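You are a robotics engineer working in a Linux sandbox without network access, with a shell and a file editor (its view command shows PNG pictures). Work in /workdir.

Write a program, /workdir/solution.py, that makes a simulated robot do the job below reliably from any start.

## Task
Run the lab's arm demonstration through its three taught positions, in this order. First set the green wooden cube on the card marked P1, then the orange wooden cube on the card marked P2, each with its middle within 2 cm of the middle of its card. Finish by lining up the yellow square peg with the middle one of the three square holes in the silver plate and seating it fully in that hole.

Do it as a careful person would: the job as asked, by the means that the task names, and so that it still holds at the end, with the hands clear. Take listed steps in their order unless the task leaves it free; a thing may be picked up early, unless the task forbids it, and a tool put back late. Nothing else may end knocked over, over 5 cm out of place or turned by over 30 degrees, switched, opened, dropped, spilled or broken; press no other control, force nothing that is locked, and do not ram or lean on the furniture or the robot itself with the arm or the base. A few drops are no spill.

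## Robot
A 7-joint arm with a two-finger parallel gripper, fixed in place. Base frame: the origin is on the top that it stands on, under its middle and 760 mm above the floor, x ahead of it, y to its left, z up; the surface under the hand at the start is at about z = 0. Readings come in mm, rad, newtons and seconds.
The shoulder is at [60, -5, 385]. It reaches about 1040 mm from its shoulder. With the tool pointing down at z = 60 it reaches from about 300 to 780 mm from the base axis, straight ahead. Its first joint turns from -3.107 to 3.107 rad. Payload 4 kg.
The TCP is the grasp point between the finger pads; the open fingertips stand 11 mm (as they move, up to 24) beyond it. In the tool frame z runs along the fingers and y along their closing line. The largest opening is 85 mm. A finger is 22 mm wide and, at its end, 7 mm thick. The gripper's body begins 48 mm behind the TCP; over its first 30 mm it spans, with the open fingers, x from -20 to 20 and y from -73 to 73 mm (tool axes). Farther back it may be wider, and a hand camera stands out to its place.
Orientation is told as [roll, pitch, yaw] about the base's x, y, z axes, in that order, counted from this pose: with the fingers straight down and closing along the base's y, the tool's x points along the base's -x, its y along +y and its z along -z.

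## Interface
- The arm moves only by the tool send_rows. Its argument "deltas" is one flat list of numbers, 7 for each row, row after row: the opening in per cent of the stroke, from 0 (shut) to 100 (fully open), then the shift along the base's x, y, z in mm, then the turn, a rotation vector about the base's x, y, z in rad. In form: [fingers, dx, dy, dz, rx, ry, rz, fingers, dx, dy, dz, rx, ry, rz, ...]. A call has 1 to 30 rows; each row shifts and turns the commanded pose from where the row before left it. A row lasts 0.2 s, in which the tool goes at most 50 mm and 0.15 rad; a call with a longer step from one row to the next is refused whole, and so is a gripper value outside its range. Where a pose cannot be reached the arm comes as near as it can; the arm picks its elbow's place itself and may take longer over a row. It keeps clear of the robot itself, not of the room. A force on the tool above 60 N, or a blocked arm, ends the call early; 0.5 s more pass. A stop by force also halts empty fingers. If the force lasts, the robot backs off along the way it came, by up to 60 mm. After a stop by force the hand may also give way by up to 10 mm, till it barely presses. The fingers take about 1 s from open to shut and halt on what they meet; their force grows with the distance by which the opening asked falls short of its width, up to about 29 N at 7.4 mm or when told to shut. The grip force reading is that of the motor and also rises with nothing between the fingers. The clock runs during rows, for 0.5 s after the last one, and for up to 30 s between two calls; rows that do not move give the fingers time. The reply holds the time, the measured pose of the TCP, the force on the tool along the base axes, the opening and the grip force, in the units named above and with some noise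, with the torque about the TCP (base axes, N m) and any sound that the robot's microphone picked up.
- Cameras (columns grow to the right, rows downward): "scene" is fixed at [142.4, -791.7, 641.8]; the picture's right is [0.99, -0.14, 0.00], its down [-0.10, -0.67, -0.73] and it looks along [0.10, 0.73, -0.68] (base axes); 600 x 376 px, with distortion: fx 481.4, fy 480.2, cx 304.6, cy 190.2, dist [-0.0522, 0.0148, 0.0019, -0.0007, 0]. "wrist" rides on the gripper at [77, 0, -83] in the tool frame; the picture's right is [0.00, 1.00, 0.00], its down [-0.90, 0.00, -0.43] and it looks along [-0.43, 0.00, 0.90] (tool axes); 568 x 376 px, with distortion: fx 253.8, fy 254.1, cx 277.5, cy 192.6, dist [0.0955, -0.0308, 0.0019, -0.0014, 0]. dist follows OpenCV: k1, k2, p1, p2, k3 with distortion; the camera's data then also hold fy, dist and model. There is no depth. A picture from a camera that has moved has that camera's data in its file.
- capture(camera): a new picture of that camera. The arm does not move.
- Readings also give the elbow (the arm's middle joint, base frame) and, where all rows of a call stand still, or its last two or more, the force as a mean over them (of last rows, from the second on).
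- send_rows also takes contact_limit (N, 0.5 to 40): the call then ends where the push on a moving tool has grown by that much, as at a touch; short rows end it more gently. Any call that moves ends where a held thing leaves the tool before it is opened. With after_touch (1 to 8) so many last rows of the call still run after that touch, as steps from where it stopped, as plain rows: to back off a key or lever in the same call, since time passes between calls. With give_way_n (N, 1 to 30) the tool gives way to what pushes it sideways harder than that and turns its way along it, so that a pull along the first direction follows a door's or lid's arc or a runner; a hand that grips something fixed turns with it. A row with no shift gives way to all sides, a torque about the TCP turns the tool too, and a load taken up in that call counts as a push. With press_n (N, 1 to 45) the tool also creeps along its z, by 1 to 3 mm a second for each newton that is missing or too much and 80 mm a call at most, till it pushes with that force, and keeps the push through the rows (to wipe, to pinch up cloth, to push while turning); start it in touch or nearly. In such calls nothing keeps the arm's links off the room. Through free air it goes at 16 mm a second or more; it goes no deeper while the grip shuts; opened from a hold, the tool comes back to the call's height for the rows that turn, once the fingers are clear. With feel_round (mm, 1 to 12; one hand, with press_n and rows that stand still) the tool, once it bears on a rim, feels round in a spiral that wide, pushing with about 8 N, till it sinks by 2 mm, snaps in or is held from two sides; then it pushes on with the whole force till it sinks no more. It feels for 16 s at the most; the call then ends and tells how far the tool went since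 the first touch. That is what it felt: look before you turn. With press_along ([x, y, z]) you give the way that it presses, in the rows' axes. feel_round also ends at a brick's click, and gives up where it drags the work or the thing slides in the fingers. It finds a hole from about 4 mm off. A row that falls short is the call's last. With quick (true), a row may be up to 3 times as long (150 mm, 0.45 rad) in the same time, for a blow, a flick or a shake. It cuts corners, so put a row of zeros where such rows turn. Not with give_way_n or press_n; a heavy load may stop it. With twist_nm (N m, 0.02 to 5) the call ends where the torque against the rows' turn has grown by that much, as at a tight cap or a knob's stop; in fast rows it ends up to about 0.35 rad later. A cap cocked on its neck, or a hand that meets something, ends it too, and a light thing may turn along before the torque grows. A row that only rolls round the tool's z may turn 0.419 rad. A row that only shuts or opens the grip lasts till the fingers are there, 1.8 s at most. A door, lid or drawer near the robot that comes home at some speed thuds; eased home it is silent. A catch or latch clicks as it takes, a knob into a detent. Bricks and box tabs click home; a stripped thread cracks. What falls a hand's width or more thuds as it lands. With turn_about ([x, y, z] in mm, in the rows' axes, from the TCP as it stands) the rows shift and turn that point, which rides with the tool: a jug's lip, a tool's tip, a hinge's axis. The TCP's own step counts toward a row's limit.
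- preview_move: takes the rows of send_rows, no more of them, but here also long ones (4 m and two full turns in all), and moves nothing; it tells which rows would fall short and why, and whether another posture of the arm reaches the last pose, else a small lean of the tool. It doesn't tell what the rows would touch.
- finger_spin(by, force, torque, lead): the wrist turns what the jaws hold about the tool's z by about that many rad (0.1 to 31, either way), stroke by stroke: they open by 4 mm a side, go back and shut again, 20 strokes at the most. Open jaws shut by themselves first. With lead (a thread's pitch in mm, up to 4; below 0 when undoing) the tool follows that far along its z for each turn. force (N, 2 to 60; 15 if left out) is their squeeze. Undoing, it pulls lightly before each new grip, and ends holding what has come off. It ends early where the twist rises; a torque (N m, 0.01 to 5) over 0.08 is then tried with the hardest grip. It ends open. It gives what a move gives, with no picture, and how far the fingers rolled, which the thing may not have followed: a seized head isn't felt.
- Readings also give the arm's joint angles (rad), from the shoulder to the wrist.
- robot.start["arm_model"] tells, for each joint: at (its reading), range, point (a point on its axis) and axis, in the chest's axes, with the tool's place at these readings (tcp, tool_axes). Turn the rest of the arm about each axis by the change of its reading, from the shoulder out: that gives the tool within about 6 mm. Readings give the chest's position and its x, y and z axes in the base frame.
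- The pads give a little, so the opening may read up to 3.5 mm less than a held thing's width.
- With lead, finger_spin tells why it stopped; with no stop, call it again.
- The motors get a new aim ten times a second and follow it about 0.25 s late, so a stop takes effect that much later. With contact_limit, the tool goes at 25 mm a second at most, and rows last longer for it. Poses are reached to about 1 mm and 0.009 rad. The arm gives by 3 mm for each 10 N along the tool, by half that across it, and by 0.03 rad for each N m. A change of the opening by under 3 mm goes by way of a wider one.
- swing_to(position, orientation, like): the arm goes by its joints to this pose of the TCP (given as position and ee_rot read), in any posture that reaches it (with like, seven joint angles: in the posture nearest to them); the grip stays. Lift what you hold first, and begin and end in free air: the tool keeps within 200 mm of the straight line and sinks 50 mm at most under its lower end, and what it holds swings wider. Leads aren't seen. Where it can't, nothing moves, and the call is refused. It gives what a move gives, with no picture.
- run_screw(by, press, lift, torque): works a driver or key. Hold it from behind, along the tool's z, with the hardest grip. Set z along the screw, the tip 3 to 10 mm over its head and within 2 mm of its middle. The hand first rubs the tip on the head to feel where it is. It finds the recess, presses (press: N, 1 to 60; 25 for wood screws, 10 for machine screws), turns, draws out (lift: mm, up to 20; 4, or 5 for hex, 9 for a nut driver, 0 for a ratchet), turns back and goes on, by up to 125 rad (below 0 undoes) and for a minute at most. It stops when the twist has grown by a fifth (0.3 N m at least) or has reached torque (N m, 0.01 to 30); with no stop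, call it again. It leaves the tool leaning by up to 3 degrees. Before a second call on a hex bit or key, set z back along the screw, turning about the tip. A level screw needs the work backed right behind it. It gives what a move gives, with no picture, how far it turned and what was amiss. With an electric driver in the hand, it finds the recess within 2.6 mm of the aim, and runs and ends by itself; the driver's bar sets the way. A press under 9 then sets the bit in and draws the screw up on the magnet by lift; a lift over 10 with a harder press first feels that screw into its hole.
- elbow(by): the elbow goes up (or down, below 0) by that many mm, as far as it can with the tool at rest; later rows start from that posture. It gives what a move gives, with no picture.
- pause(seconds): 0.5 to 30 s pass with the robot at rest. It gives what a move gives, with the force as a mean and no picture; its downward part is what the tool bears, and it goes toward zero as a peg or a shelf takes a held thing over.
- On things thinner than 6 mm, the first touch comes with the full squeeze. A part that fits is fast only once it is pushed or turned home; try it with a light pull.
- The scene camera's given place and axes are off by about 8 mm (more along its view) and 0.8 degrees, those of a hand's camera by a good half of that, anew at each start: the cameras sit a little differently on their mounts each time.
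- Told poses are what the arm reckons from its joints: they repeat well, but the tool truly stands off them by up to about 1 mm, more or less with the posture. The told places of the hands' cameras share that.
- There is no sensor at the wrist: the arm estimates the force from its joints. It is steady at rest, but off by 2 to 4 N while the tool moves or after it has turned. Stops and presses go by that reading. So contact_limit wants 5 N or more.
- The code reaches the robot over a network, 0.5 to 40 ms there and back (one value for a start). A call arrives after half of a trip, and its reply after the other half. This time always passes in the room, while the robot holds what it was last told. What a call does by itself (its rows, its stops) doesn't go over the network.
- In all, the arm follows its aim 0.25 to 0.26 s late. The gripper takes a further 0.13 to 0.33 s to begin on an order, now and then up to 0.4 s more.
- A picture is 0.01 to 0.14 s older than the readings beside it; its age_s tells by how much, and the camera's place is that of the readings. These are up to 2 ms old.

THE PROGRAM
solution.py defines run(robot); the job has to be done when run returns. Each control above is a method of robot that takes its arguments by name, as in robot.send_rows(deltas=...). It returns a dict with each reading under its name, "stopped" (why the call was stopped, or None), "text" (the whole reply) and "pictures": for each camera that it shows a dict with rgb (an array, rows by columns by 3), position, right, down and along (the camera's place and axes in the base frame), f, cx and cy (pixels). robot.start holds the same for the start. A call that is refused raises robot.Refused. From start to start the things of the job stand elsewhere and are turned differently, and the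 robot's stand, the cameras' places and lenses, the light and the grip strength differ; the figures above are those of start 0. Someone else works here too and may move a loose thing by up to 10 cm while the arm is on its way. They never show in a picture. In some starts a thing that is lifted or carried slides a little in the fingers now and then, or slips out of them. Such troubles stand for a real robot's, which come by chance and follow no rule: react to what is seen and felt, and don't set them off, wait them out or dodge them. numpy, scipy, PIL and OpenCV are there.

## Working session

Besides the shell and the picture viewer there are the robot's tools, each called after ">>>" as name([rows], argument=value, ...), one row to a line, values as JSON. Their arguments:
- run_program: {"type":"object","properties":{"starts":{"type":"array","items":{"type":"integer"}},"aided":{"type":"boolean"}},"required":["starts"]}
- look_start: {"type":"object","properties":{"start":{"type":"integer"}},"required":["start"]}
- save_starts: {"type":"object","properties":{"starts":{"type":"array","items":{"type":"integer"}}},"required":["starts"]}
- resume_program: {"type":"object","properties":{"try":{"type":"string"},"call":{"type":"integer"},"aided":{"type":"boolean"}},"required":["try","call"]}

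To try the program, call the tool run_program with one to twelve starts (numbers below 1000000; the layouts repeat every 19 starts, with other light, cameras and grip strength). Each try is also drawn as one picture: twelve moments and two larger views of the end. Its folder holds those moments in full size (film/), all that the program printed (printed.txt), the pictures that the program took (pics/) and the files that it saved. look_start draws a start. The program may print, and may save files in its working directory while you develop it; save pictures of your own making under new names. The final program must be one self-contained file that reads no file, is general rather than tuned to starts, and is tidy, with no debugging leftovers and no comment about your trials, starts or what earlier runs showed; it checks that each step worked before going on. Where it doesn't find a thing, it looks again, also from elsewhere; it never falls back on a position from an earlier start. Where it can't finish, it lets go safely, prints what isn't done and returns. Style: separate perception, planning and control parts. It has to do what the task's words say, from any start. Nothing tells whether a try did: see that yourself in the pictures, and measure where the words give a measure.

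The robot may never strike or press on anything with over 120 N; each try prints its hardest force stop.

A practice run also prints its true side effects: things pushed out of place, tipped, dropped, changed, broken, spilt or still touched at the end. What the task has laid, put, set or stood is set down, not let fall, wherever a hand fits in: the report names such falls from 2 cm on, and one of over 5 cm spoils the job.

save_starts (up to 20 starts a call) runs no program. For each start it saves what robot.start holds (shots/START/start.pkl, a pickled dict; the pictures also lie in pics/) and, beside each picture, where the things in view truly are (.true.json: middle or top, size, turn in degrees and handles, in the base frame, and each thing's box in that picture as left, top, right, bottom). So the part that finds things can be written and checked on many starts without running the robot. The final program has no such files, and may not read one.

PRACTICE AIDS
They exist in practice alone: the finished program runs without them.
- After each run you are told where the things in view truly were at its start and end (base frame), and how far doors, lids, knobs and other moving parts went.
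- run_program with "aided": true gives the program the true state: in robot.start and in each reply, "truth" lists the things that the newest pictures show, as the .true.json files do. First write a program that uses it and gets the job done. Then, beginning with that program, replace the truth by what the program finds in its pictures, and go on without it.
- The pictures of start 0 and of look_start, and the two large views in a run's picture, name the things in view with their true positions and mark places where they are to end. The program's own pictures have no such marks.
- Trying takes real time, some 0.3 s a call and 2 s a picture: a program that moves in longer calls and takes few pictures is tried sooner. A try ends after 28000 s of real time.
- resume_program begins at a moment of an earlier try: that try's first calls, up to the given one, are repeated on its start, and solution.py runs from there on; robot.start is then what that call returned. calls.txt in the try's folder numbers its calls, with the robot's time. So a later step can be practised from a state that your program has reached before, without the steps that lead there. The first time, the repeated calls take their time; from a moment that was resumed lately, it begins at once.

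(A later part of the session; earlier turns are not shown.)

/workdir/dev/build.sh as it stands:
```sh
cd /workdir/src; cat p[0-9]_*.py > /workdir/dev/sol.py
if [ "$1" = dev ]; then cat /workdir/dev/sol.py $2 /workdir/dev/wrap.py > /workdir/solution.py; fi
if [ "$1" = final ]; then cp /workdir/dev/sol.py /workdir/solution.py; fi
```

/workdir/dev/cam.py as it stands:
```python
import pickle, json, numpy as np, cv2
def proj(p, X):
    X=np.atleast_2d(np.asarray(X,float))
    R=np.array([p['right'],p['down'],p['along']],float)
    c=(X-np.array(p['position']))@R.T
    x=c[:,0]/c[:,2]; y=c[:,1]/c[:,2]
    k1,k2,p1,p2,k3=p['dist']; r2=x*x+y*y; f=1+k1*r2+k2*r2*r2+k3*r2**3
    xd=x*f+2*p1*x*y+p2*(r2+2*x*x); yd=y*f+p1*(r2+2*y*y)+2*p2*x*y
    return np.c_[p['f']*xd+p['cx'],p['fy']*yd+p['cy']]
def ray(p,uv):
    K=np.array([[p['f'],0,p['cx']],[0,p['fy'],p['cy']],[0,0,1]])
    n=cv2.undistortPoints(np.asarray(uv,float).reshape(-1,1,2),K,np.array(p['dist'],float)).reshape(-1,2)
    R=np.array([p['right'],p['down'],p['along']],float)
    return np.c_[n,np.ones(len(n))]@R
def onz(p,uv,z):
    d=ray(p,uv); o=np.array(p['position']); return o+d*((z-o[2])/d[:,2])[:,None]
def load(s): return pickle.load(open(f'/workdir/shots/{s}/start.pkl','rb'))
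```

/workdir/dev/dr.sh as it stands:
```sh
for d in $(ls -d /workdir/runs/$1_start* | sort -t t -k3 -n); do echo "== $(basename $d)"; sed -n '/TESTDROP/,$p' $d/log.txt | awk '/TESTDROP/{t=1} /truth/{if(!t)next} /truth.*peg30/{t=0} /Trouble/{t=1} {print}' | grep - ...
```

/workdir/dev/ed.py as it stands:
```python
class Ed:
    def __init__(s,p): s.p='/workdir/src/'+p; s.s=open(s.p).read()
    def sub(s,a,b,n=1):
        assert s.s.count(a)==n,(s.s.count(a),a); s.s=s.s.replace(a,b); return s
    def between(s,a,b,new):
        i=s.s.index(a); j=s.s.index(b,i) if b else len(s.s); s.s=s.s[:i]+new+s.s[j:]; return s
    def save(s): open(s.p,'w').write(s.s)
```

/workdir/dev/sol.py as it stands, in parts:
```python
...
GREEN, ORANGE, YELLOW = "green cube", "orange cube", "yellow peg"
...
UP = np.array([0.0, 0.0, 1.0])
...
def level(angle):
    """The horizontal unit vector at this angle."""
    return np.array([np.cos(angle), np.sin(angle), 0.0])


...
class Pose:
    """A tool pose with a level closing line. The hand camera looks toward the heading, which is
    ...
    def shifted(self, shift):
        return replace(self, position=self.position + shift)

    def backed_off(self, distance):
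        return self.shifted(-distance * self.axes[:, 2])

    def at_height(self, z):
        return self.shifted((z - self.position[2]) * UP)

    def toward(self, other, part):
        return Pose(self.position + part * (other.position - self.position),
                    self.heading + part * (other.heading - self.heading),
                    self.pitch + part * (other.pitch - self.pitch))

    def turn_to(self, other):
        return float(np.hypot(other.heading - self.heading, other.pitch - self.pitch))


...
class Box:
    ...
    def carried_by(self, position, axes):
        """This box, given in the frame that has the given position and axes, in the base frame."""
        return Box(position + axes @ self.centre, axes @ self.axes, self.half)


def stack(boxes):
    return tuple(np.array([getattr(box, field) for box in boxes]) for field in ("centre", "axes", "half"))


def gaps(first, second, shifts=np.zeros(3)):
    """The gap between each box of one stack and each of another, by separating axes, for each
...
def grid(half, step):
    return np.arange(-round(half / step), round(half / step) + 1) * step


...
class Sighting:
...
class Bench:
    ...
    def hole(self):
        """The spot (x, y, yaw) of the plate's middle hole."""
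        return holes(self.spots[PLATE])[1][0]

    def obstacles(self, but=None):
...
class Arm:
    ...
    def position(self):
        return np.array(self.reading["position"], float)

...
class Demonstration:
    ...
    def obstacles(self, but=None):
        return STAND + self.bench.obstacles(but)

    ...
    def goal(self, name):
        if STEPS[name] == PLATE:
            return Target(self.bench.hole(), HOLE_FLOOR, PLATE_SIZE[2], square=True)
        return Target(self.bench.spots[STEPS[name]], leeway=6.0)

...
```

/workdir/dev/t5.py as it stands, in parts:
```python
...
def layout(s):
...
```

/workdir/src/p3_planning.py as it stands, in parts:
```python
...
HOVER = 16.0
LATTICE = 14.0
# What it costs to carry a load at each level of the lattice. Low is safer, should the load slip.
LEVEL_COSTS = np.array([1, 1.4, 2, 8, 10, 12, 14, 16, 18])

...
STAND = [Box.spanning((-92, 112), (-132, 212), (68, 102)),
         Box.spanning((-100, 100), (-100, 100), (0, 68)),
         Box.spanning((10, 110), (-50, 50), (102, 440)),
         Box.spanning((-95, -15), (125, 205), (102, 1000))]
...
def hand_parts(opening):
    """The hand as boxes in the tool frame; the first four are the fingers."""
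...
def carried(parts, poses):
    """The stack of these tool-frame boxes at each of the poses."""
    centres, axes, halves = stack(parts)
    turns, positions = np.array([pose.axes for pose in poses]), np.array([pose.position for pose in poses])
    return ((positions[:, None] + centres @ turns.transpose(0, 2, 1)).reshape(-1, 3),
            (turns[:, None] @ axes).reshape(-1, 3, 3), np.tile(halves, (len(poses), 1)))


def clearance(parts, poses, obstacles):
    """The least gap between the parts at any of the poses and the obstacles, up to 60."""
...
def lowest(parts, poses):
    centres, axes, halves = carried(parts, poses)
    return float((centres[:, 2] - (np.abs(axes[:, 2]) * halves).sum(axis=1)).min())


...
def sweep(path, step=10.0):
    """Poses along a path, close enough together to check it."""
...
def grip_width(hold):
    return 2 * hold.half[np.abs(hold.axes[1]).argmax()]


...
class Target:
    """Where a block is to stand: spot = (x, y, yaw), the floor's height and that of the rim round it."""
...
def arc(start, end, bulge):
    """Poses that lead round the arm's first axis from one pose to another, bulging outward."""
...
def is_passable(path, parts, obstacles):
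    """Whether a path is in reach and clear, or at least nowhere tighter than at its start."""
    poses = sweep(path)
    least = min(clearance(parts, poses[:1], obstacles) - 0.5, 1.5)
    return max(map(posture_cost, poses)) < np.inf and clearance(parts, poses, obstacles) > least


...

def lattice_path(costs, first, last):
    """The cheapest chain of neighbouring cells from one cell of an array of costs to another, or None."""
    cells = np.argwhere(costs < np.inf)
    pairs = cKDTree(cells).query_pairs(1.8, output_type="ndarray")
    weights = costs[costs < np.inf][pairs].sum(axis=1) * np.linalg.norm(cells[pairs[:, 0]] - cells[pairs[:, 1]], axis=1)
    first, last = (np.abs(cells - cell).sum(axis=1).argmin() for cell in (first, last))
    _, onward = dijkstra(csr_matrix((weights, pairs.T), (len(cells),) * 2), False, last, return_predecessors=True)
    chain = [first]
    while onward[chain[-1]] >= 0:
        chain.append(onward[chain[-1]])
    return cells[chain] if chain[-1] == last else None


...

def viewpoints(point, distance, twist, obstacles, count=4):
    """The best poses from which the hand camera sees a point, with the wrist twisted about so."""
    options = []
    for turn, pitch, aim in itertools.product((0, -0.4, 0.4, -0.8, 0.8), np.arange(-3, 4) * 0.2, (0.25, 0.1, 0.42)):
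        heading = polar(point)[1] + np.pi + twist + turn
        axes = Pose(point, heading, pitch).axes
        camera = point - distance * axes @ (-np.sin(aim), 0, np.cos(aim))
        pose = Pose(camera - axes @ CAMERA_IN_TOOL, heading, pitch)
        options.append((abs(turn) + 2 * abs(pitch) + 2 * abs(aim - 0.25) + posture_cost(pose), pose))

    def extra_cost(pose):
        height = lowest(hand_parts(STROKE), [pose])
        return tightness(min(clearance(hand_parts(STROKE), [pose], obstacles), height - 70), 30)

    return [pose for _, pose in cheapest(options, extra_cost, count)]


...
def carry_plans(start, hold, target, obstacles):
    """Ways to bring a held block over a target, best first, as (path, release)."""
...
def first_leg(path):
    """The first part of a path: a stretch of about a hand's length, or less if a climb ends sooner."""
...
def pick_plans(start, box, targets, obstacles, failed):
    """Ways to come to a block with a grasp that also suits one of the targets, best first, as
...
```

>>> run_program(starts=[59,62,67,68,69,70,73], aided=true)

```text
start 59: the program ran to its end; ended at 96 s after 70 calls; force stops 0; side effects: none; picture: runs/015_start59/film.png
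truly, at the start (base frame, mm): wooden cube middle [168.0, -266.0, 20.0], turned -60.0 degrees; first taught point top [74.0, -265.0, 0.0], turned -45.0 degrees; wooden cube middle [297.0, -280.0, 20.0], turned 12.0 degrees; second taught point top [145.0, -336.0, 0.0], turned -45.0 degrees; square peg middle [392.0, -310.0, 38.0], turned -169.0 degrees; medium square hole top [280.0, -421.0, 6.0], turned -45.0 degrees
truly, at the end (base frame, mm): wooden cube middle [168.0, -266.0, 20.0], turned -60.0 degrees; first taught point top [74.0, -265.0, 0.0], turned -45.0 degrees; wooden cube middle [297.0, -280.0, 20.0], turned 12.0 degrees; second taught point top [145.0, -336.0, 0.0], turned -45.0 degrees; square peg middle [280.0, -421.0, 44.0], turned -135.0 degrees; medium square hole top [280.0, -421.0, 6.0], turned -45.0 degrees; square peg middle [434.0, -167.0, 38.0], turned -54.0 degrees; servo button middle [465.0, -595.0, 54.0], slid to -0.0 (shut 0.0, open 4.0)
truly, parts that move: servo button slides from 0 (shut) to 4 (open) mm: -0 at the start, -0 to -0 on the way, -0 at the end; upright button slides from 0 (shut) to 4 (open) mm: -0 at the start, -0 to -0 on the way, -0 at the end; console power switch turns from 0 (shut) to 90 (open) degrees: 0 at the start, 0 to 0 on the way, 0 at the end; joint selector turns from -68 (shut) to 68 (open) degrees: -67.5 at the start, -67.5 to -67.5 on the way, -67.5 at the end

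start 62: the program ran to its end; ended at 91 s after 69 calls; force stops 0; side effects: none; picture: runs/015_start62/film.png
truly, at the start (base frame, mm): wooden cube middle [146.0, -230.0, 20.0], turned 45.0 degrees; first taught point top [74.0, -265.0, 0.0], turned -45.0 degrees; wooden cube middle [329.0, -194.0, 20.0], turned 42.0 degrees; second taught point top [145.0, -336.0, 0.0], turned -45.0 degrees; square peg middle [351.0, -319.0, 38.0], turned -59.0 degrees; medium square hole top [280.0, -421.0, 6.0], turned -45.0 degrees
truly, at the end (base frame, mm): wooden cube middle [146.0, -230.0, 20.0], turned 45.0 degrees; first taught point top [74.0, -265.0, 0.0], turned -45.0 degrees; wooden cube middle [329.0, -194.0, 20.0], turned 42.0 degrees; second taught point top [145.0, -336.0, 0.0], turned -45.0 degrees; square peg middle [280.0, -421.0, 44.0], turned -45.0 degrees; medium square hole top [280.0, -421.0, 6.0], turned -45.0 degrees; square peg middle [429.0, -172.0, 38.0], turned -54.0 degrees; square peg middle [528.0, -271.0, 38.0], turned -40.0 degrees; servo button middle [465.0, -595.0, 54.0], slid to -0.0 (shut 0.0, open 4.0); console power switch middle [519.0, -548.0, 61.0], turned to 0.0 degrees (shut 0.0, open 90.0)
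truly, parts that move: servo button slides from 0 (shut) to 4 (open) mm: -0 at the start, -0 to -0 on the way, -0 at the end; console power switch turns from 0 (shut) to 90 (open) degrees: 0 at the start, 0 to 0 on the way, 0 at the end; joint selector turns from -68 (shut) to 68 (open) degrees: -67.5 at the start, -67.5 to -67.5 on the way, -67.5 at the end; jog minus button slides from 0 (shut) to 4 (open) mm: -0 at the start, -0 to -0 on the way, -0 at the end; upright button slides from 0 (shut) to 4 (open) mm: -0 at the start, -0 to -0 on the way, -0 at the end; run button slides from 0 (shut) to 4 (open) mm: -0 at the start, -0 to -0 on the way, -0 at the end; park button slides from 0 (shut) to 4 (open) mm: -0 at the start, -0 to -0 on the way, -0 at the end

start 67: the program ran to its end; ended at 103 s after 76 calls; force stops 0; side effects: none; picture: runs/015_start67/film.png
truly, at the start (base frame, mm): wooden cube middle [186.0, -244.0, 20.0], turned -133.0 degrees; first taught point top [74.0, -265.0, 0.0], turned -45.0 degrees; wooden cube middle [290.0, -322.0, 20.0], turned -113.0 degrees; second taught point top [145.0, -336.0, 0.0], turned -45.0 degrees; square peg middle [436.0, -269.0, 38.0], turned 83.0 degrees; medium square hole top [280.0, -421.0, 6.0], turned -45.0 degrees; servo button middle [465.0, -595.0, 54.0], slid to -0.0 (shut 0.0, open 4.0)
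truly, at the end (base frame, mm): wooden cube middle [186.0, -244.0, 20.0], turned -133.0 degrees; first taught point top [74.0, -265.0, 0.0], turned -45.0 degrees; wooden cube middle [290.0, -322.0, 20.0], turned -113.0 degrees; second taught point top [145.0, -336.0, 0.0], turned -45.0 degrees; square peg middle [280.0, -421.0, 44.0], turned 45.0 degrees; medium square hole top [280.0, -421.0, 6.0], turned -45.0 degrees; square peg middle [429.0, -172.0, 38.0], turned -54.0 degrees; square peg middle [528.0, -271.0, 38.0], turned -40.0 degrees; servo button middle [465.0, -595.0, 54.0], slid to -0.0 (shut 0.0, open 4.0); console power switch middle [519.0, -548.0, 61.0], turned to 0.0 degrees (shut 0.0, open 90.0)
truly, parts that move: servo button slides from 0 (shut) to 4 (open) mm: -0 at the start, -0 to -0 on the way, -0 at the end; console power switch turns from 0 (shut) to 90 (open) degrees: 0 at the start, 0 to 0 on the way, 0 at the end; upright button slides from 0 (shut) to 4 (open) mm: -0 at the start, -0 to -0 on the way, -0 at the end; joint selector turns from -68 (shut) to 68 (open) degrees: -67.5 at the start, -67.5 to -67.5 on the way, -67.5 at the end

start 68: the program ran to its end; ended at 153 s after 122 calls; force stops 0; side effects: none; picture: runs/015_start68/film.png
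truly, at the start (base frame, mm): wooden cube middle [138.0, -224.0, 20.0], turned 69.0 degrees; first taught point top [74.0, -265.0, 0.0], turned -45.0 degrees; wooden cube middle [363.0, -310.0, 20.0], turned -36.0 degrees; second taught point top [145.0, -336.0, 0.0], turned -45.0 degrees; square peg middle [427.0, -263.0, 38.0], turned -26.0 degrees; medium square hole top [280.0, -421.0, 6.0], turned -45.0 degrees
truly, at the end (base frame, mm): wooden cube middle [138.0, -224.0, 20.0], turned 69.0 degrees; first taught point top [74.0, -265.0, 0.0], turned -45.0 degrees; wooden cube middle [363.0, -310.0, 20.0], turned -36.0 degrees; second taught point top [145.0, -336.0, 0.0], turned -45.0 degrees; square peg middle [280.0, -421.0, 44.0], turned -45.0 degrees; medium square hole top [280.0, -421.0, 6.0], turned -45.0 degrees; square peg middle [398.0, -203.0, 38.0], turned -54.0 degrees; square peg middle [497.0, -302.0, 38.0], turned -40.0 degrees; console power switch middle [519.0, -548.0, 61.0], turned to 0.0 degrees (shut 0.0, open 90.0)
truly, parts that move: servo button slides from 0 (shut) to 4 (open) mm: -0 at the start, -0 to -0 on the way, -0 at the end; console power switch turns from 0 (shut) to 90 (open) degrees: 0 at the start, 0 to 0 on the way, 0 at the end; upright button slides from 0 (shut) to 4 (open) mm: -0 at the start, -0 to -0 on the way, -0 at the end; joint selector turns from -68 (shut) to 68 (open) degrees: -67.5 at the start, -67.5 to -67.5 on the way, -67.5 at the end

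start 69: the program ran to its end; ended at 135 s after 104 calls; force stops 0; side effects: none; picture: runs/015_start69/film.png
truly, at the start (base frame, mm): wooden cube middle [123.0, -153.0, 20.0], turned 3.0 degrees; first taught point top [74.0, -265.0, 0.0], turned -45.0 degrees; wooden cube middle [399.0, -235.0, 20.0], turned -149.0 degrees; second taught point top [145.0, -336.0, 0.0], turned -45.0 degrees; square peg middle [447.0, -279.0, 38.0], turned 3.0 degrees; medium square hole top [280.0, -421.0, 6.0], turned -45.0 degrees; square peg middle [423.0, -178.0, 38.0], turned -54.0 degrees; servo button middle [465.0, -595.0, 54.0], slid to -0.0 (shut 0.0, open 4.0); square peg middle [522.0, -277.0, 38.0], turned -40.0 degrees; console power switch middle [519.0, -549.0, 61.0], turned to 0.0 degrees (shut 0.0, open 90.0); joint selector middle [568.0, -603.0, 61.0], turned to -67.5 degrees (shut -68.0, open 68.0)
truly, at the end (base frame, mm): wooden cube middle [123.0, -153.0, 20.0], turned 3.0 degrees; first taught point top [74.0, -265.0, 0.0], turned -45.0 degrees; wooden cube middle [399.0, -235.0, 20.0], turned -149.0 degrees; second taught point top [145.0, -336.0, 0.0], turned -45.0 degrees; square peg middle [280.0, -422.0, 44.0], turned -135.0 degrees; medium square hole top [280.0, -421.0, 6.0], turned -45.0 degrees; square peg middle [423.0, -178.0, 38.0], turned -54.0 degrees; square peg middle [522.0, -277.0, 38.0], turned -40.0 degrees; servo button middle [465.0, -595.0, 54.0], slid to -0.0 (shut 0.0, open 4.0); console power switch middle [519.0, -549.0, 61.0], turned to 0.0 degrees (shut 0.0, open 90.0)
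truly, parts that move: servo button slides from 0 (shut) to 4 (open) mm: -0 at the start, -0 to -0 on the way, -0 at the end; console power switch turns from 0 (shut) to 90 (open) degrees: 0 at the start, 0 to 0 on the way, 0 at the end; joint selector turns from -68 (shut) to 68 (open) degrees: -67.5 at the start, -67.5 to -67.5 on the way, -67.5 at the end; teaching arm upper jaw slides from 0 (shut) to 11 (open) mm: 0 at the start, 0 to 0 on the way, 0 at the end; teaching arm lower jaw slides from 0 (shut) to 11 (open) mm: -0 at the start, -0 to -0 on the way, -0 at the end; teaching arm wrist turns from -5 (shut) to 80 (open) degrees: -0 at the start, -0 to -0 on the way, -0 at the end

start 70: the program ran to its end; ended at 94 s after 71 calls; force stops 0; side effects: none; picture: runs/015_start70/film.png
truly, at the start (base frame, mm): wooden cube middle [50.0, -176.0, 20.0], turned -135.0 degrees; first taught point top [74.0, -265.0, 0.0], turned -45.0 degrees; wooden cube middle [221.0, -250.0, 20.0], turned -136.0 degrees; second taught point top [145.0, -336.0, 0.0], turned -45.0 degrees; square peg middle [395.0, -272.0, 38.0], turned -97.0 degrees; medium square hole top [280.0, -421.0, 6.0], turned -45.0 degrees; square peg middle [378.0, -223.0, 38.0], turned -54.0 degrees; servo button middle [465.0, -595.0, 54.0], slid to -0.0 (shut 0.0, open 4.0); square peg middle [477.0, -322.0, 38.0], turned -40.0 degrees
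truly, at the end (base frame, mm): wooden cube middle [50.0, -176.0, 20.0], turned -135.0 degrees; first taught point top [74.0, -265.0, 0.0], turned -45.0 degrees; wooden cube middle [221.0, -250.0, 20.0], turned -136.0 degrees; second taught point top [145.0, -336.0, 0.0], turned -45.0 degrees; square peg middle [280.0, -421.0, 44.0], turned -135.0 degrees; medium square hole top [280.0, -421.0, 6.0], turned -45.0 degrees; square peg middle [378.0, -223.0, 38.0], turned -54.0 degrees; square peg middle [477.0, -322.0, 38.0], turned -40.0 degrees; servo button middle [465.0, -595.0, 54.0], slid to -0.0 (shut 0.0, open 4.0); console power switch middle [519.0, -549.0, 61.0], turned to 0.0 degrees (shut 0.0, open 90.0)
truly, parts that move: servo button slides from 0 (shut) to 4 (open) mm: -0 at the start, -0 to -0 on the way, -0 at the end; console power switch turns from 0 (shut) to 90 (open) degrees: 0 at the start, 0 to 0 on the way, 0 at the end; upright button slides from 0 (shut) to 4 (open) mm: -0 at the start, -0 to -0 on the way, -0 at the end; joint selector turns from -68 (shut) to 68 (open) degrees: -67.5 at the start, -67.5 to -67.5 on the way, -67.5 at the end; run button slides from 0 (shut) to 4 (open) mm: -0 at the start, -0 to -0 on the way, -0 at the end

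start 73: the program ran to its end; ended at 124 s after 84 calls; force stops 0; side effects: none; picture: runs/015_start73/film.png
truly, at the start (base frame, mm): wooden cube middle [186.0, -33.0, 20.0], turned 23.0 degrees; first taught point top [74.0, -265.0, 0.0], turned -45.0 degrees; wooden cube middle [244.0, -228.0, 20.0], turned 78.0 degrees; second taught point top [145.0, -336.0, 0.0], turned -45.0 degrees; square peg middle [432.0, -299.0, 38.0], turned -147.0 degrees; medium square hole top [280.0, -421.0, 6.0], turned -45.0 degrees; servo button middle [465.0, -595.0, 54.0], slid to -0.0 (shut 0.0, open 4.0); console power switch middle [519.0, -548.0, 61.0], turned to 0.0 degrees (shut 0.0, open 90.0); upright button middle [501.0, -631.0, 54.0], slid to -0.0 (shut 0.0, open 4.0); joint selector middle [568.0, -603.0, 61.0], turned to -67.5 degrees (shut -68.0, open 68.0); square peg middle [548.0, -251.0, 38.0], turned -40.0 degrees; square peg middle [449.0, -152.0, 38.0], turned -54.0 degrees; marker pen middle [354.0, -778.0, 9.0], turned -45.0 degrees
truly, at the end (base frame, mm): wooden cube middle [186.0, -33.0, 20.0], turned 23.0 degrees; first taught point top [74.0, -265.0, 0.0], turned -45.0 degrees; wooden cube middle [244.0, -228.0, 20.0], turned 78.0 degrees; second taught point top [145.0, -336.0, 0.0], turned -45.0 degrees; square peg middle [280.0, -421.0, 44.0], turned 45.0 degrees; medium square hole top [280.0, -421.0, 6.0], turned -45.0 degrees; square peg middle [449.0, -152.0, 38.0], turned -54.0 degrees; square peg middle [548.0, -251.0, 38.0], turned -40.0 degrees
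truly, parts that move: servo button slides from 0 (shut) to 4 (open) mm: -0 at the start, -0 to -0 on the way, -0 at the end; console power switch turns from 0 (shut) to 90 (open) degrees: 0 at the start, 0 to 0 on the way, 0 at the end; upright button slides from 0 (shut) to 4 (open) mm: -0 at the start, -0 to -0 on the way, -0 at the end; joint selector turns from -68 (shut) to 68 (open) degrees: -67.5 at the start, -67.5 to -67.5 on the way, -67.5 at the end
```

```bash
cd /workdir/dev; sh dr.sh 015
```

```text
== 015_start59
[32 45s] TESTDROP [14.   8.6] 0.11
[36 50s]    truth ('peg30', (294, -426, 66), -130, 0)
[36 50s]    block yellow peg [ 294.8 -425.8   65.5] 51 doubt 6.1 scene
[66 91s]    block yellow peg [ 280.2 -421.9   44.1] -45 doubt 0.6 
[70 96s] Done: both cubes are on their cards and the peg is seated.
== 015_start62
[32 44s] TESTDROP [-15.7  35.9] -0.08
[36 50s]    truth ('peg30', (293, -385, 66), -47, 0)
[36 50s]    block yellow peg [ 325.4 -393.4   37.5] 40 doubt 7.2 scene
[37 50s]    block yellow peg [ 294.7 -385.6   65.5] 43 doubt 0.7 
[65 86s]    block yellow peg [ 281.3 -421.6   43. ] -45 doubt 0.7 
[69 90s] Done: both cubes are on their cards and the peg is seated.
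== 015_start67
[35 49s] TESTDROP [45.3 19.2] 0.07
[39 55s]    truth ('peg30', (324, -443, 66), 71, 0)
[39 55s]    block yellow peg [ 323.8 -442.    65.5] 71 doubt 7.3 scene
[58 75s] SLID [ 1.7  0.7 36.6] change [ 1.   0.3 16.6] -0.0 world [ 279.2 -421.1   65.2] bottom 27.7
[72 98s]    block yellow peg [ 279.9 -421.1   44.2] -45 doubt 0.6 
[76 103s] Done: both cubes are on their cards and the peg is seated.
== 015_start68
[86 110s] TESTDROP [27.8 14.1] 0.08
[90 115s]    truth ('peg30', (310, -431, 66), -42, 0)
[90 115s]    block yellow peg [ 306.7 -431.1   65.5] 45 doubt 8.4 scene
[118 148s]    block yellow peg [ 279.4 -423.4   43.9] -45 doubt 0.7 
[122 153s] Done: both cubes are on their cards and the peg is seated.
== 015_start69
[38 50s] TESTDROP [-7.1 47. ] -0.08
[42 56s]    truth ('peg30', (384, -348, 15), 57, 90)
[42 56s]    block yellow peg [ 385.7 -345.9   15. ] 30 doubt 6.5 scene
[58 77s] SLID [ 0.6  0.9 16.9] change [ 0.5  0.9 -2.1] -3.3 world [ 387.8 -352.    56.9] bottom 16.9
[61 81s] SLID [-0.1  1.  18. ] change [-0.8  0.1  1.1] 2.4 world [ 386.9 -351.5   53.6] bottom 15.3
[70 90s]    block yellow peg [ 385.8 -352.    37.5] 0 doubt 0.7 
[84 107s]    truth ('peg30', (386, -353, 38), -180, 180)
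[100 130s]    block yellow peg [ 280.9 -421.3   44. ] -45 doubt 0.6 
[104 135s] Done: both cubes are on their cards and the peg is seated.
== 015_start70
[35 52s] TESTDROP [6.5 1.8] 0.14
[39 57s]    truth ('peg30', (287, -425, 66), -127, 0)
[39 57s]    block yellow peg [ 287.4 -424.4   65.5] 54 doubt 6.3 scene
[67 90s]    block yellow peg [ 280.  -422.1   44.6] -45 doubt 0.9 
[71 94s] Done: both cubes are on their cards and the peg is seated.
== 015_start73
[32 45s] TESTDROP [ 0.7 -8.3] 0.0
[36 51s]    truth ('peg30', (338, -371, 29), 33, 114)
[80 119s]    block yellow peg [ 280.5 -422.4   43.8] -45 doubt 0.5 
[84 124s] Done: both cubes are on their cards and the peg is seated.
```

```bash
cd /workdir; cat > dev/lg.sh <<'EOF'
sed -E "s/\('(peg24|peg36)', \([^)]*\), -?[0-9]+, [0-9]+\) ?//g" /workdir/runs/$1/log.txt | grep -v "truth *$" | grep -v "  \. " | awk -v a=${2:-0} -v b=${3:-9999} '{n=substr($1,2)+0; if(n>=a&&n<=b)print}' | cut -c1-${4:-170}
EOF
sh dev/lg.sh 015_start73 36 66; sh dev/lg.sh 015_start68 14 84 | grep -v "   held"
```

```text
[36 51s]    truth ('peg30', (338, -371, 29), 33, 114)
[37 51s] > pick_up yellow peg True
[63 93s]    truth ('peg30', (339, -372, 29), 33, 114)
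[63 93s] > carry True
[66 97s]    truth ('peg30', (307, -399, 82), 39, 149)
[66 97s]    held [-3.3  0.8 18.8] change [-1.3  0.8  1.4] 0.0 world [ 306.8 -400.2   82.4] bottom 42.3
[24 38s]    truth ('peg30', (427, -264, 38), -27, 0)
[24 38s] > carry True
[27 40s]    truth ('peg30', (431, -282, 59), -24, 0)
[30 44s]    truth ('peg30', (401, -381, 38), 6, 0)
[30 44s] SLID [-1.6  0.3 36.1] change [-1.4 -0.1 16.3] 0.0 world [ 401.7 -381.3   38. ] bottom 0.4
[32 48s]       ! 11 [341.7, -405.9, 117.4] [0.0, 0.004, -2.695] 0.0 [2.3, 0.1, -1.3] stopped in row 11: the held thing left the tool; the commanded pose is now the measur
[32 48s] Trouble: the block has left the fingers
[32 48s] > recover
[35 51s]    truth ('peg30', (373, -388, 38), 16, 0)
[35 51s]    block yellow peg [ 367.2 -391.    37.5] 18 doubt 7.6 scene
[36 51s]    block yellow peg [ 372.1 -389.3   37.5] 16 doubt 1.0 
[36 51s] > pick_up yellow peg True
[48 70s]    truth ('peg30', (372, -388, 38), 16, 0)
[48 70s] > carry True
[51 72s]    truth ('peg30', (372, -387, 53), 16, 0)
[54 75s]    truth ('peg30', (401, -500, 56), 9, 1)
[57 78s]    truth ('peg30', (302, -556, 54), -10, 0)
[60 81s]    truth ('peg30', (224, -494, 53), -29, 0)
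[62 84s]       ! 6 [248.8, -465.0, 102.6] [-0.005, 0.003, 0.944] 0.0 [1.4, -2.4, -0.8] stopped in row 6: the held thing left the tool; the commanded pose is now the measu
[62 84s] Trouble: the block has left the fingers
[62 84s] > recover
[65 88s]    truth ('peg30', (234, -485, 38), -34, 0)
[65 88s]    block yellow peg [ 232.5 -482.2   37.5] 53 doubt 8.1 scene
[66 88s] > pick_up yellow peg True
[78 102s]    truth ('peg30', (235, -485, 38), -34, 0)
[78 102s] > carry True
[81 105s]    truth ('peg30', (249, -467, 82), -37, 0)
[84 108s]    truth ('peg30', (280, -420, 81), -45, 0)
```

```bash
cd /workdir/dev; python3 - <<'EOF'
from ed import Ed
e=Ed('p3_planning.py')
e.sub('np.array([1, 1.4, 2, 8, 10, 12, 14, 16, 18])','np.array([1, 1.3, 1.7, 6, 8, 9, 10, 11, 12])')
e.between('def lattice_path(','def viewpoints(','''def lattice_path(places, costs, first, last):
    """The cheapest chain of neighbouring cells from one cell of a lattice to another, or None.
    Each cell has a place and a cost for each unit of the way."""
    free = costs < np.inf
    cells = np.argwhere(free)
    a, b = cKDTree(cells).query_pairs(1.8, output_type="ndarray").T
    weights = (costs[free][a] + costs[free][b]) * (np.linalg.norm(places[free][a] - places[free][b], axis=1) + 2)
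    first, last = (np.abs(cells - cell).sum(axis=1).argmin() for cell in (first, last))
    _, onward = dijkstra(csr_matrix((weights, (a, b)), (len(cells),) * 2), False, last, return_predecessors=True)
    chain = [first]
    while onward[chain[-1]] >= 0:
        chain.append(onward[chain[-1]])
    return cells[chain] if chain[-1] == last else None


def carry_route(start, goal, hold, obstacles):
    """The best path that lifts a load and brings it over a goal, or None. It is searched for on a
    lattice that runs along the direct way and a little beyond, across it, and up from the table."""
    parts = hand_parts(grip_width(hold)) + (hold,)
    bearing = np.arctan2(*(goal.position - start.position)[1::-1])
    beyond = np.arange(1, 6)[:, None] * LATTICE * level(bearing)
    direct = sweep(arc(start.at_height(goal.position[2]), goal, 0), 1.4 * LATTICE)
    spine = [pose.shifted((HOVER - lowest(parts, [pose])) * UP)
             for pose in [*map(start.shifted, -beyond[::-1]), *direct, *map(goal.shifted, beyond)]]
    shifts = (grid(170, LATTICE)[:, None, None] * level(bearing + np.pi / 2)
              + np.arange(len(LEVEL_COSTS))[:, None] * LATTICE * UP)
    slices = [pose.shifted(shifts) for pose in spine]
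    moving = carried(parts, spine)
    gap = np.min([gaps(moving, stack([box]), shifts).reshape(len(spine), len(parts), *shifts.shape[:2]).min(axis=1)
                  for box in obstacles], axis=0)
    costs = LEVEL_COSTS + 50 * np.clip(1 - gap / 24, 0, 1) ** 3 + np.array([*map(posture_cost, slices)]) / 2
    costs[gap < 3] = np.inf
    ends = [(k, len(shifts) // 2, round((pose.position[2] - spine[k].position[2]) / LATTICE))
            for k, pose in ((len(beyond), start), (len(beyond) + len(direct) - 1, goal))]
    for end in ends:
        costs[end[:2]] = np.minimum(costs[end[:2]], 50)
    cells = lattice_path(np.array([poses.position for poses in slices]), costs, *ends)
    if cells is None:
        return None
    at_start, at_goal = ((cells[:, :2] == end[:2]).all(axis=1) for end in ends)
    cells = cells[np.flatnonzero(at_start)[-1]:at_goal.argmax() + 1]
    poses = [spine[along].shifted(shifts[across, up]) for along, across, up in cells]
    eased = [before.toward(after, 0.5).toward(pose, 0.4) for before, pose, after in zip(poses, poses[1:], poses[2:])]
    path = [start, poses[0], *eased, poses[-1]]
    return path if is_passable(path + [goal], parts, obstacles) else None


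''')
e.save()
EOF
sh build.sh; cat > t18.py <<'EOF'
from t5 import *
import sys
def draw(img,box,col):
    c=box.corners; h=cv2.convexHull(np.c_[(c[:,0]+100)*0.45,(-c[:,1]+100)*0.45].astype(np.float32)); cv2.polylines(img,[h.astype(np.int32)],True,col,1)
tiles=[]
for s in map(int,sys.argv[1:]):
    B=layout(s); start=Pose(np.array([200,-350,200.]),3.4); out=[]; img=np.full((280,300,3),255,np.uint8)
    for b in STAND[:2]+B.obstacles(): draw(img,b,(0,0,0))
    cv2.putText(img,str(s),(5,270),0,0.6,(0,0,0))
    for name,target,col in ((GREEN,Target(B.spots['P1'],leeway=6),(0,160,0)),(ORANGE,Target(B.spots['P2'],leeway=6),(0,120,255)),(YELLOW,Target(B.hole(),6,28,True),(200,0,200))):
        obs=STAND+B.obstacles(name)
        path,g,on=next(pick_plans(start,B.blocks[name].box,[target],obs,[]))
        here=g.pose; trail=[here]
        for legs in range(16):
            path,rel=next(carry_plans(here,g.hold,target,obs))
            if legs and np.linalg.norm(path[-1].position-here.position)<4 and here.turn_to(path[-1])<0.04: break
            leg=first_leg([here]+path); trail+=leg; here=leg[-1]
        for p in sweep(trail):
            b=g.hold.carried_by(p.position,p.axes); cv2.circle(img,(int((b.centre[0]+100)*.45),int((100-b.centre[1])*.45)),1+int((b.bottom-4)/14),col,1)
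        gap=clearance(hand_parts(grip_width(g.hold))+(g.hold,),sweep(trail[3:]),obs)
        out.append('legs%d gap%2.0f h%3.0f'%(legs,gap,max(p.position[2] for p in trail)-g.pose.position[2]))
        B.blocks[name]=Sighting(g.hold.carried_by(rel.pose.position,rel.pose.axes),0,1,1); start=rel.pose.backed_off(85)
    print(s,' | '.join(out)); tiles.append(img)
while len(tiles)%5: tiles.append(tiles[-1]*0)
cv2.imwrite(f'o{sys.argv[1]}.png',np.vstack([np.hstack(tiles[i:i+5]) for i in range(0,len(tiles),5)]))
EOF
(python3 t18.py 0 1 2 3 4 5 6 7 8 9 > m1.txt 2>&1 & python3 t18.py 10 11 12 13 14 15 16 17 18 > m2.txt 2>&1; wait); cat m1.txt m2.txt; python3 -c "
import cv2,numpy as np; cv2.imwrite('o.png',np.vstack([cv2.imread('o0.png'),cv2.imread('o10.png')]))"
```

```text
0 legs3 gap27 h 16 | legs3 gap19 h 16 | legs3 gap16 h 44
1 legs3 gap13 h 16 | legs3 gap12 h 44 | legs3 gap12 h 44
2 legs2 gap40 h 16 | legs3 gap28 h 16 | legs2 gap12 h 44
3 legs3 gap12 h 16 | legs3 gap28 h 16 | legs2 gap14 h 44
4 legs4 gap22 h 16 | legs5 gap10 h 64 | legs2 gap 5 h 44
5 legs2 gap60 h 16 | legs3 gap21 h 16 | legs3 gap15 h 44
6 legs4 gap54 h 16 | legs4 gap25 h 16 | legs3 gap16 h 44
7 legs5 gap17 h 30 | legs7 gap 9 h 44 | legs2 gap 8 h 44
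8 legs5 gap20 h 16 | legs3 gap38 h 16 | legs5 gap12 h 44
9 legs4 gap20 h 16 | legs4 gap20 h 44 | legs2 gap12 h 44
10 legs2 gap60 h 16 | legs3 gap14 h 16 | legs4 gap16 h 44
11 legs2 gap48 h 16 | legs4 gap25 h 16 | legs4 gap16 h 44
12 legs3 gap12 h 16 | legs3 gap11 h 36 | legs4 gap16 h 44
13 legs2 gap15 h 16 | legs2 gap47 h 16 | legs3 gap12 h 44
14 legs3 gap38 h 16 | legs3 gap45 h 16 | legs3 gap14 h 44
15 legs3 gap39 h 16 | legs3 gap36 h 16 | legs2 gap12 h 44
16 legs4 gap24 h 16 | legs3 gap36 h 16 | legs4 gap14 h 44
17 legs3 gap19 h 16 | legs3 gap16 h 44 | legs3 gap14 h 44
18 legs2 gap20 h 16 | legs3 gap26 h 16 | legs3 gap15 h 44
```

View /workdir/dev/o.png

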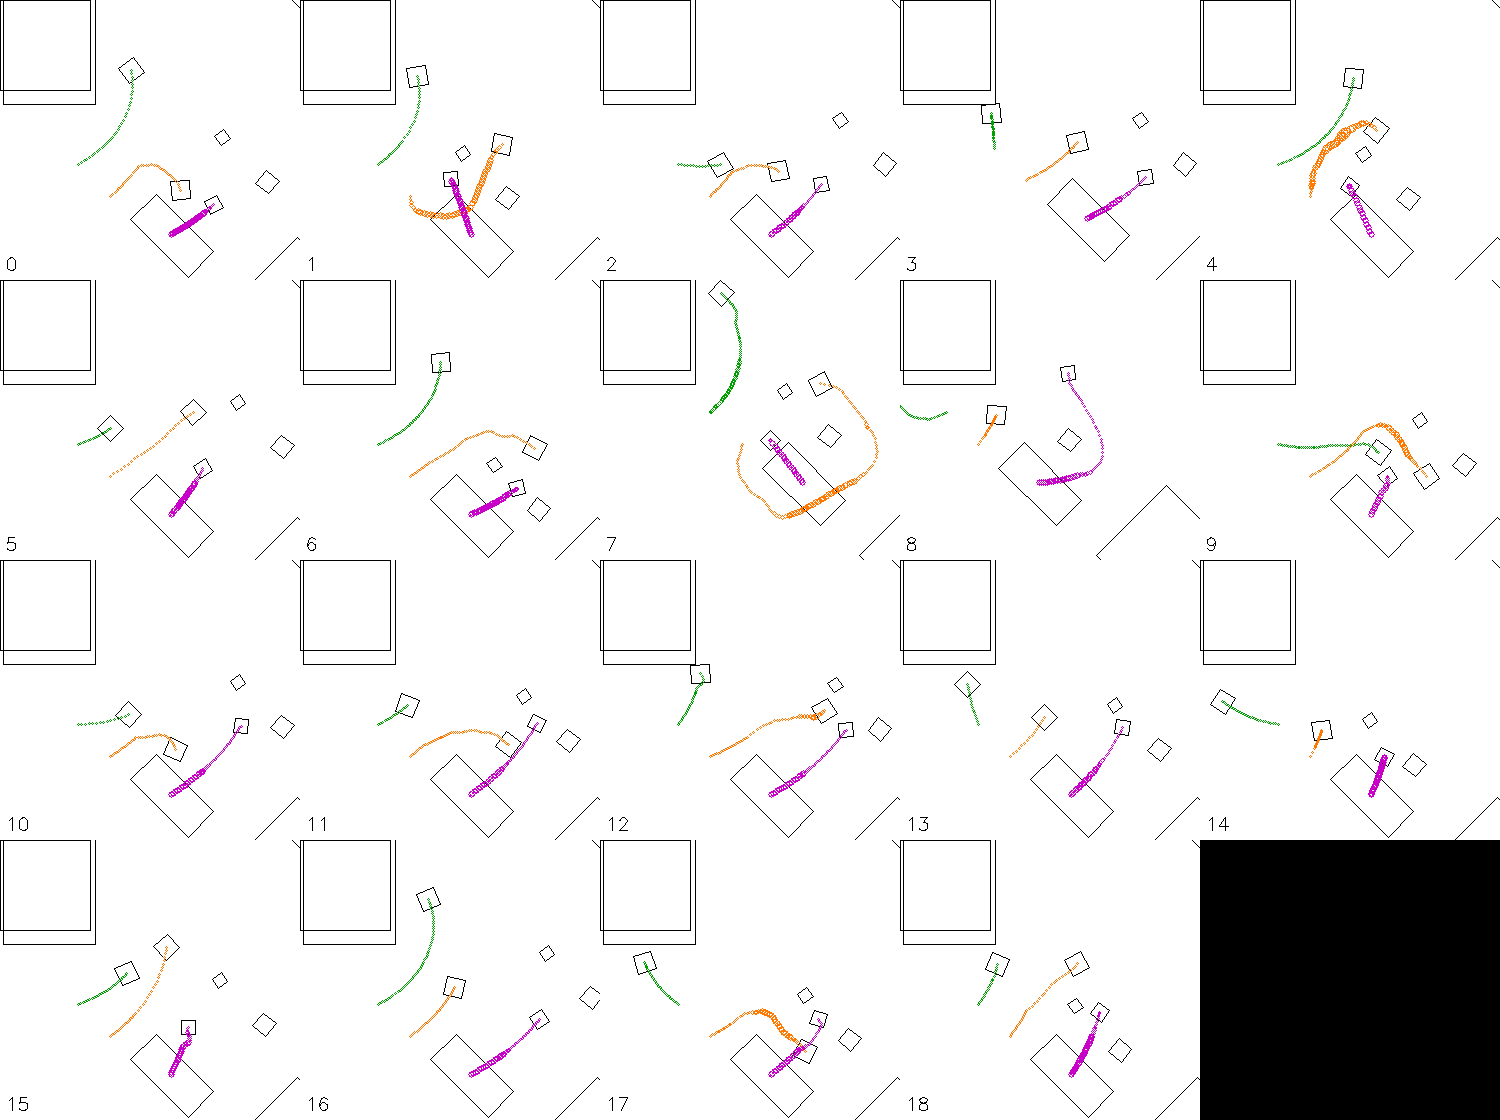

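```bash
cd /workdir/dev; sh build.sh dev
```

```text
(no output)
```

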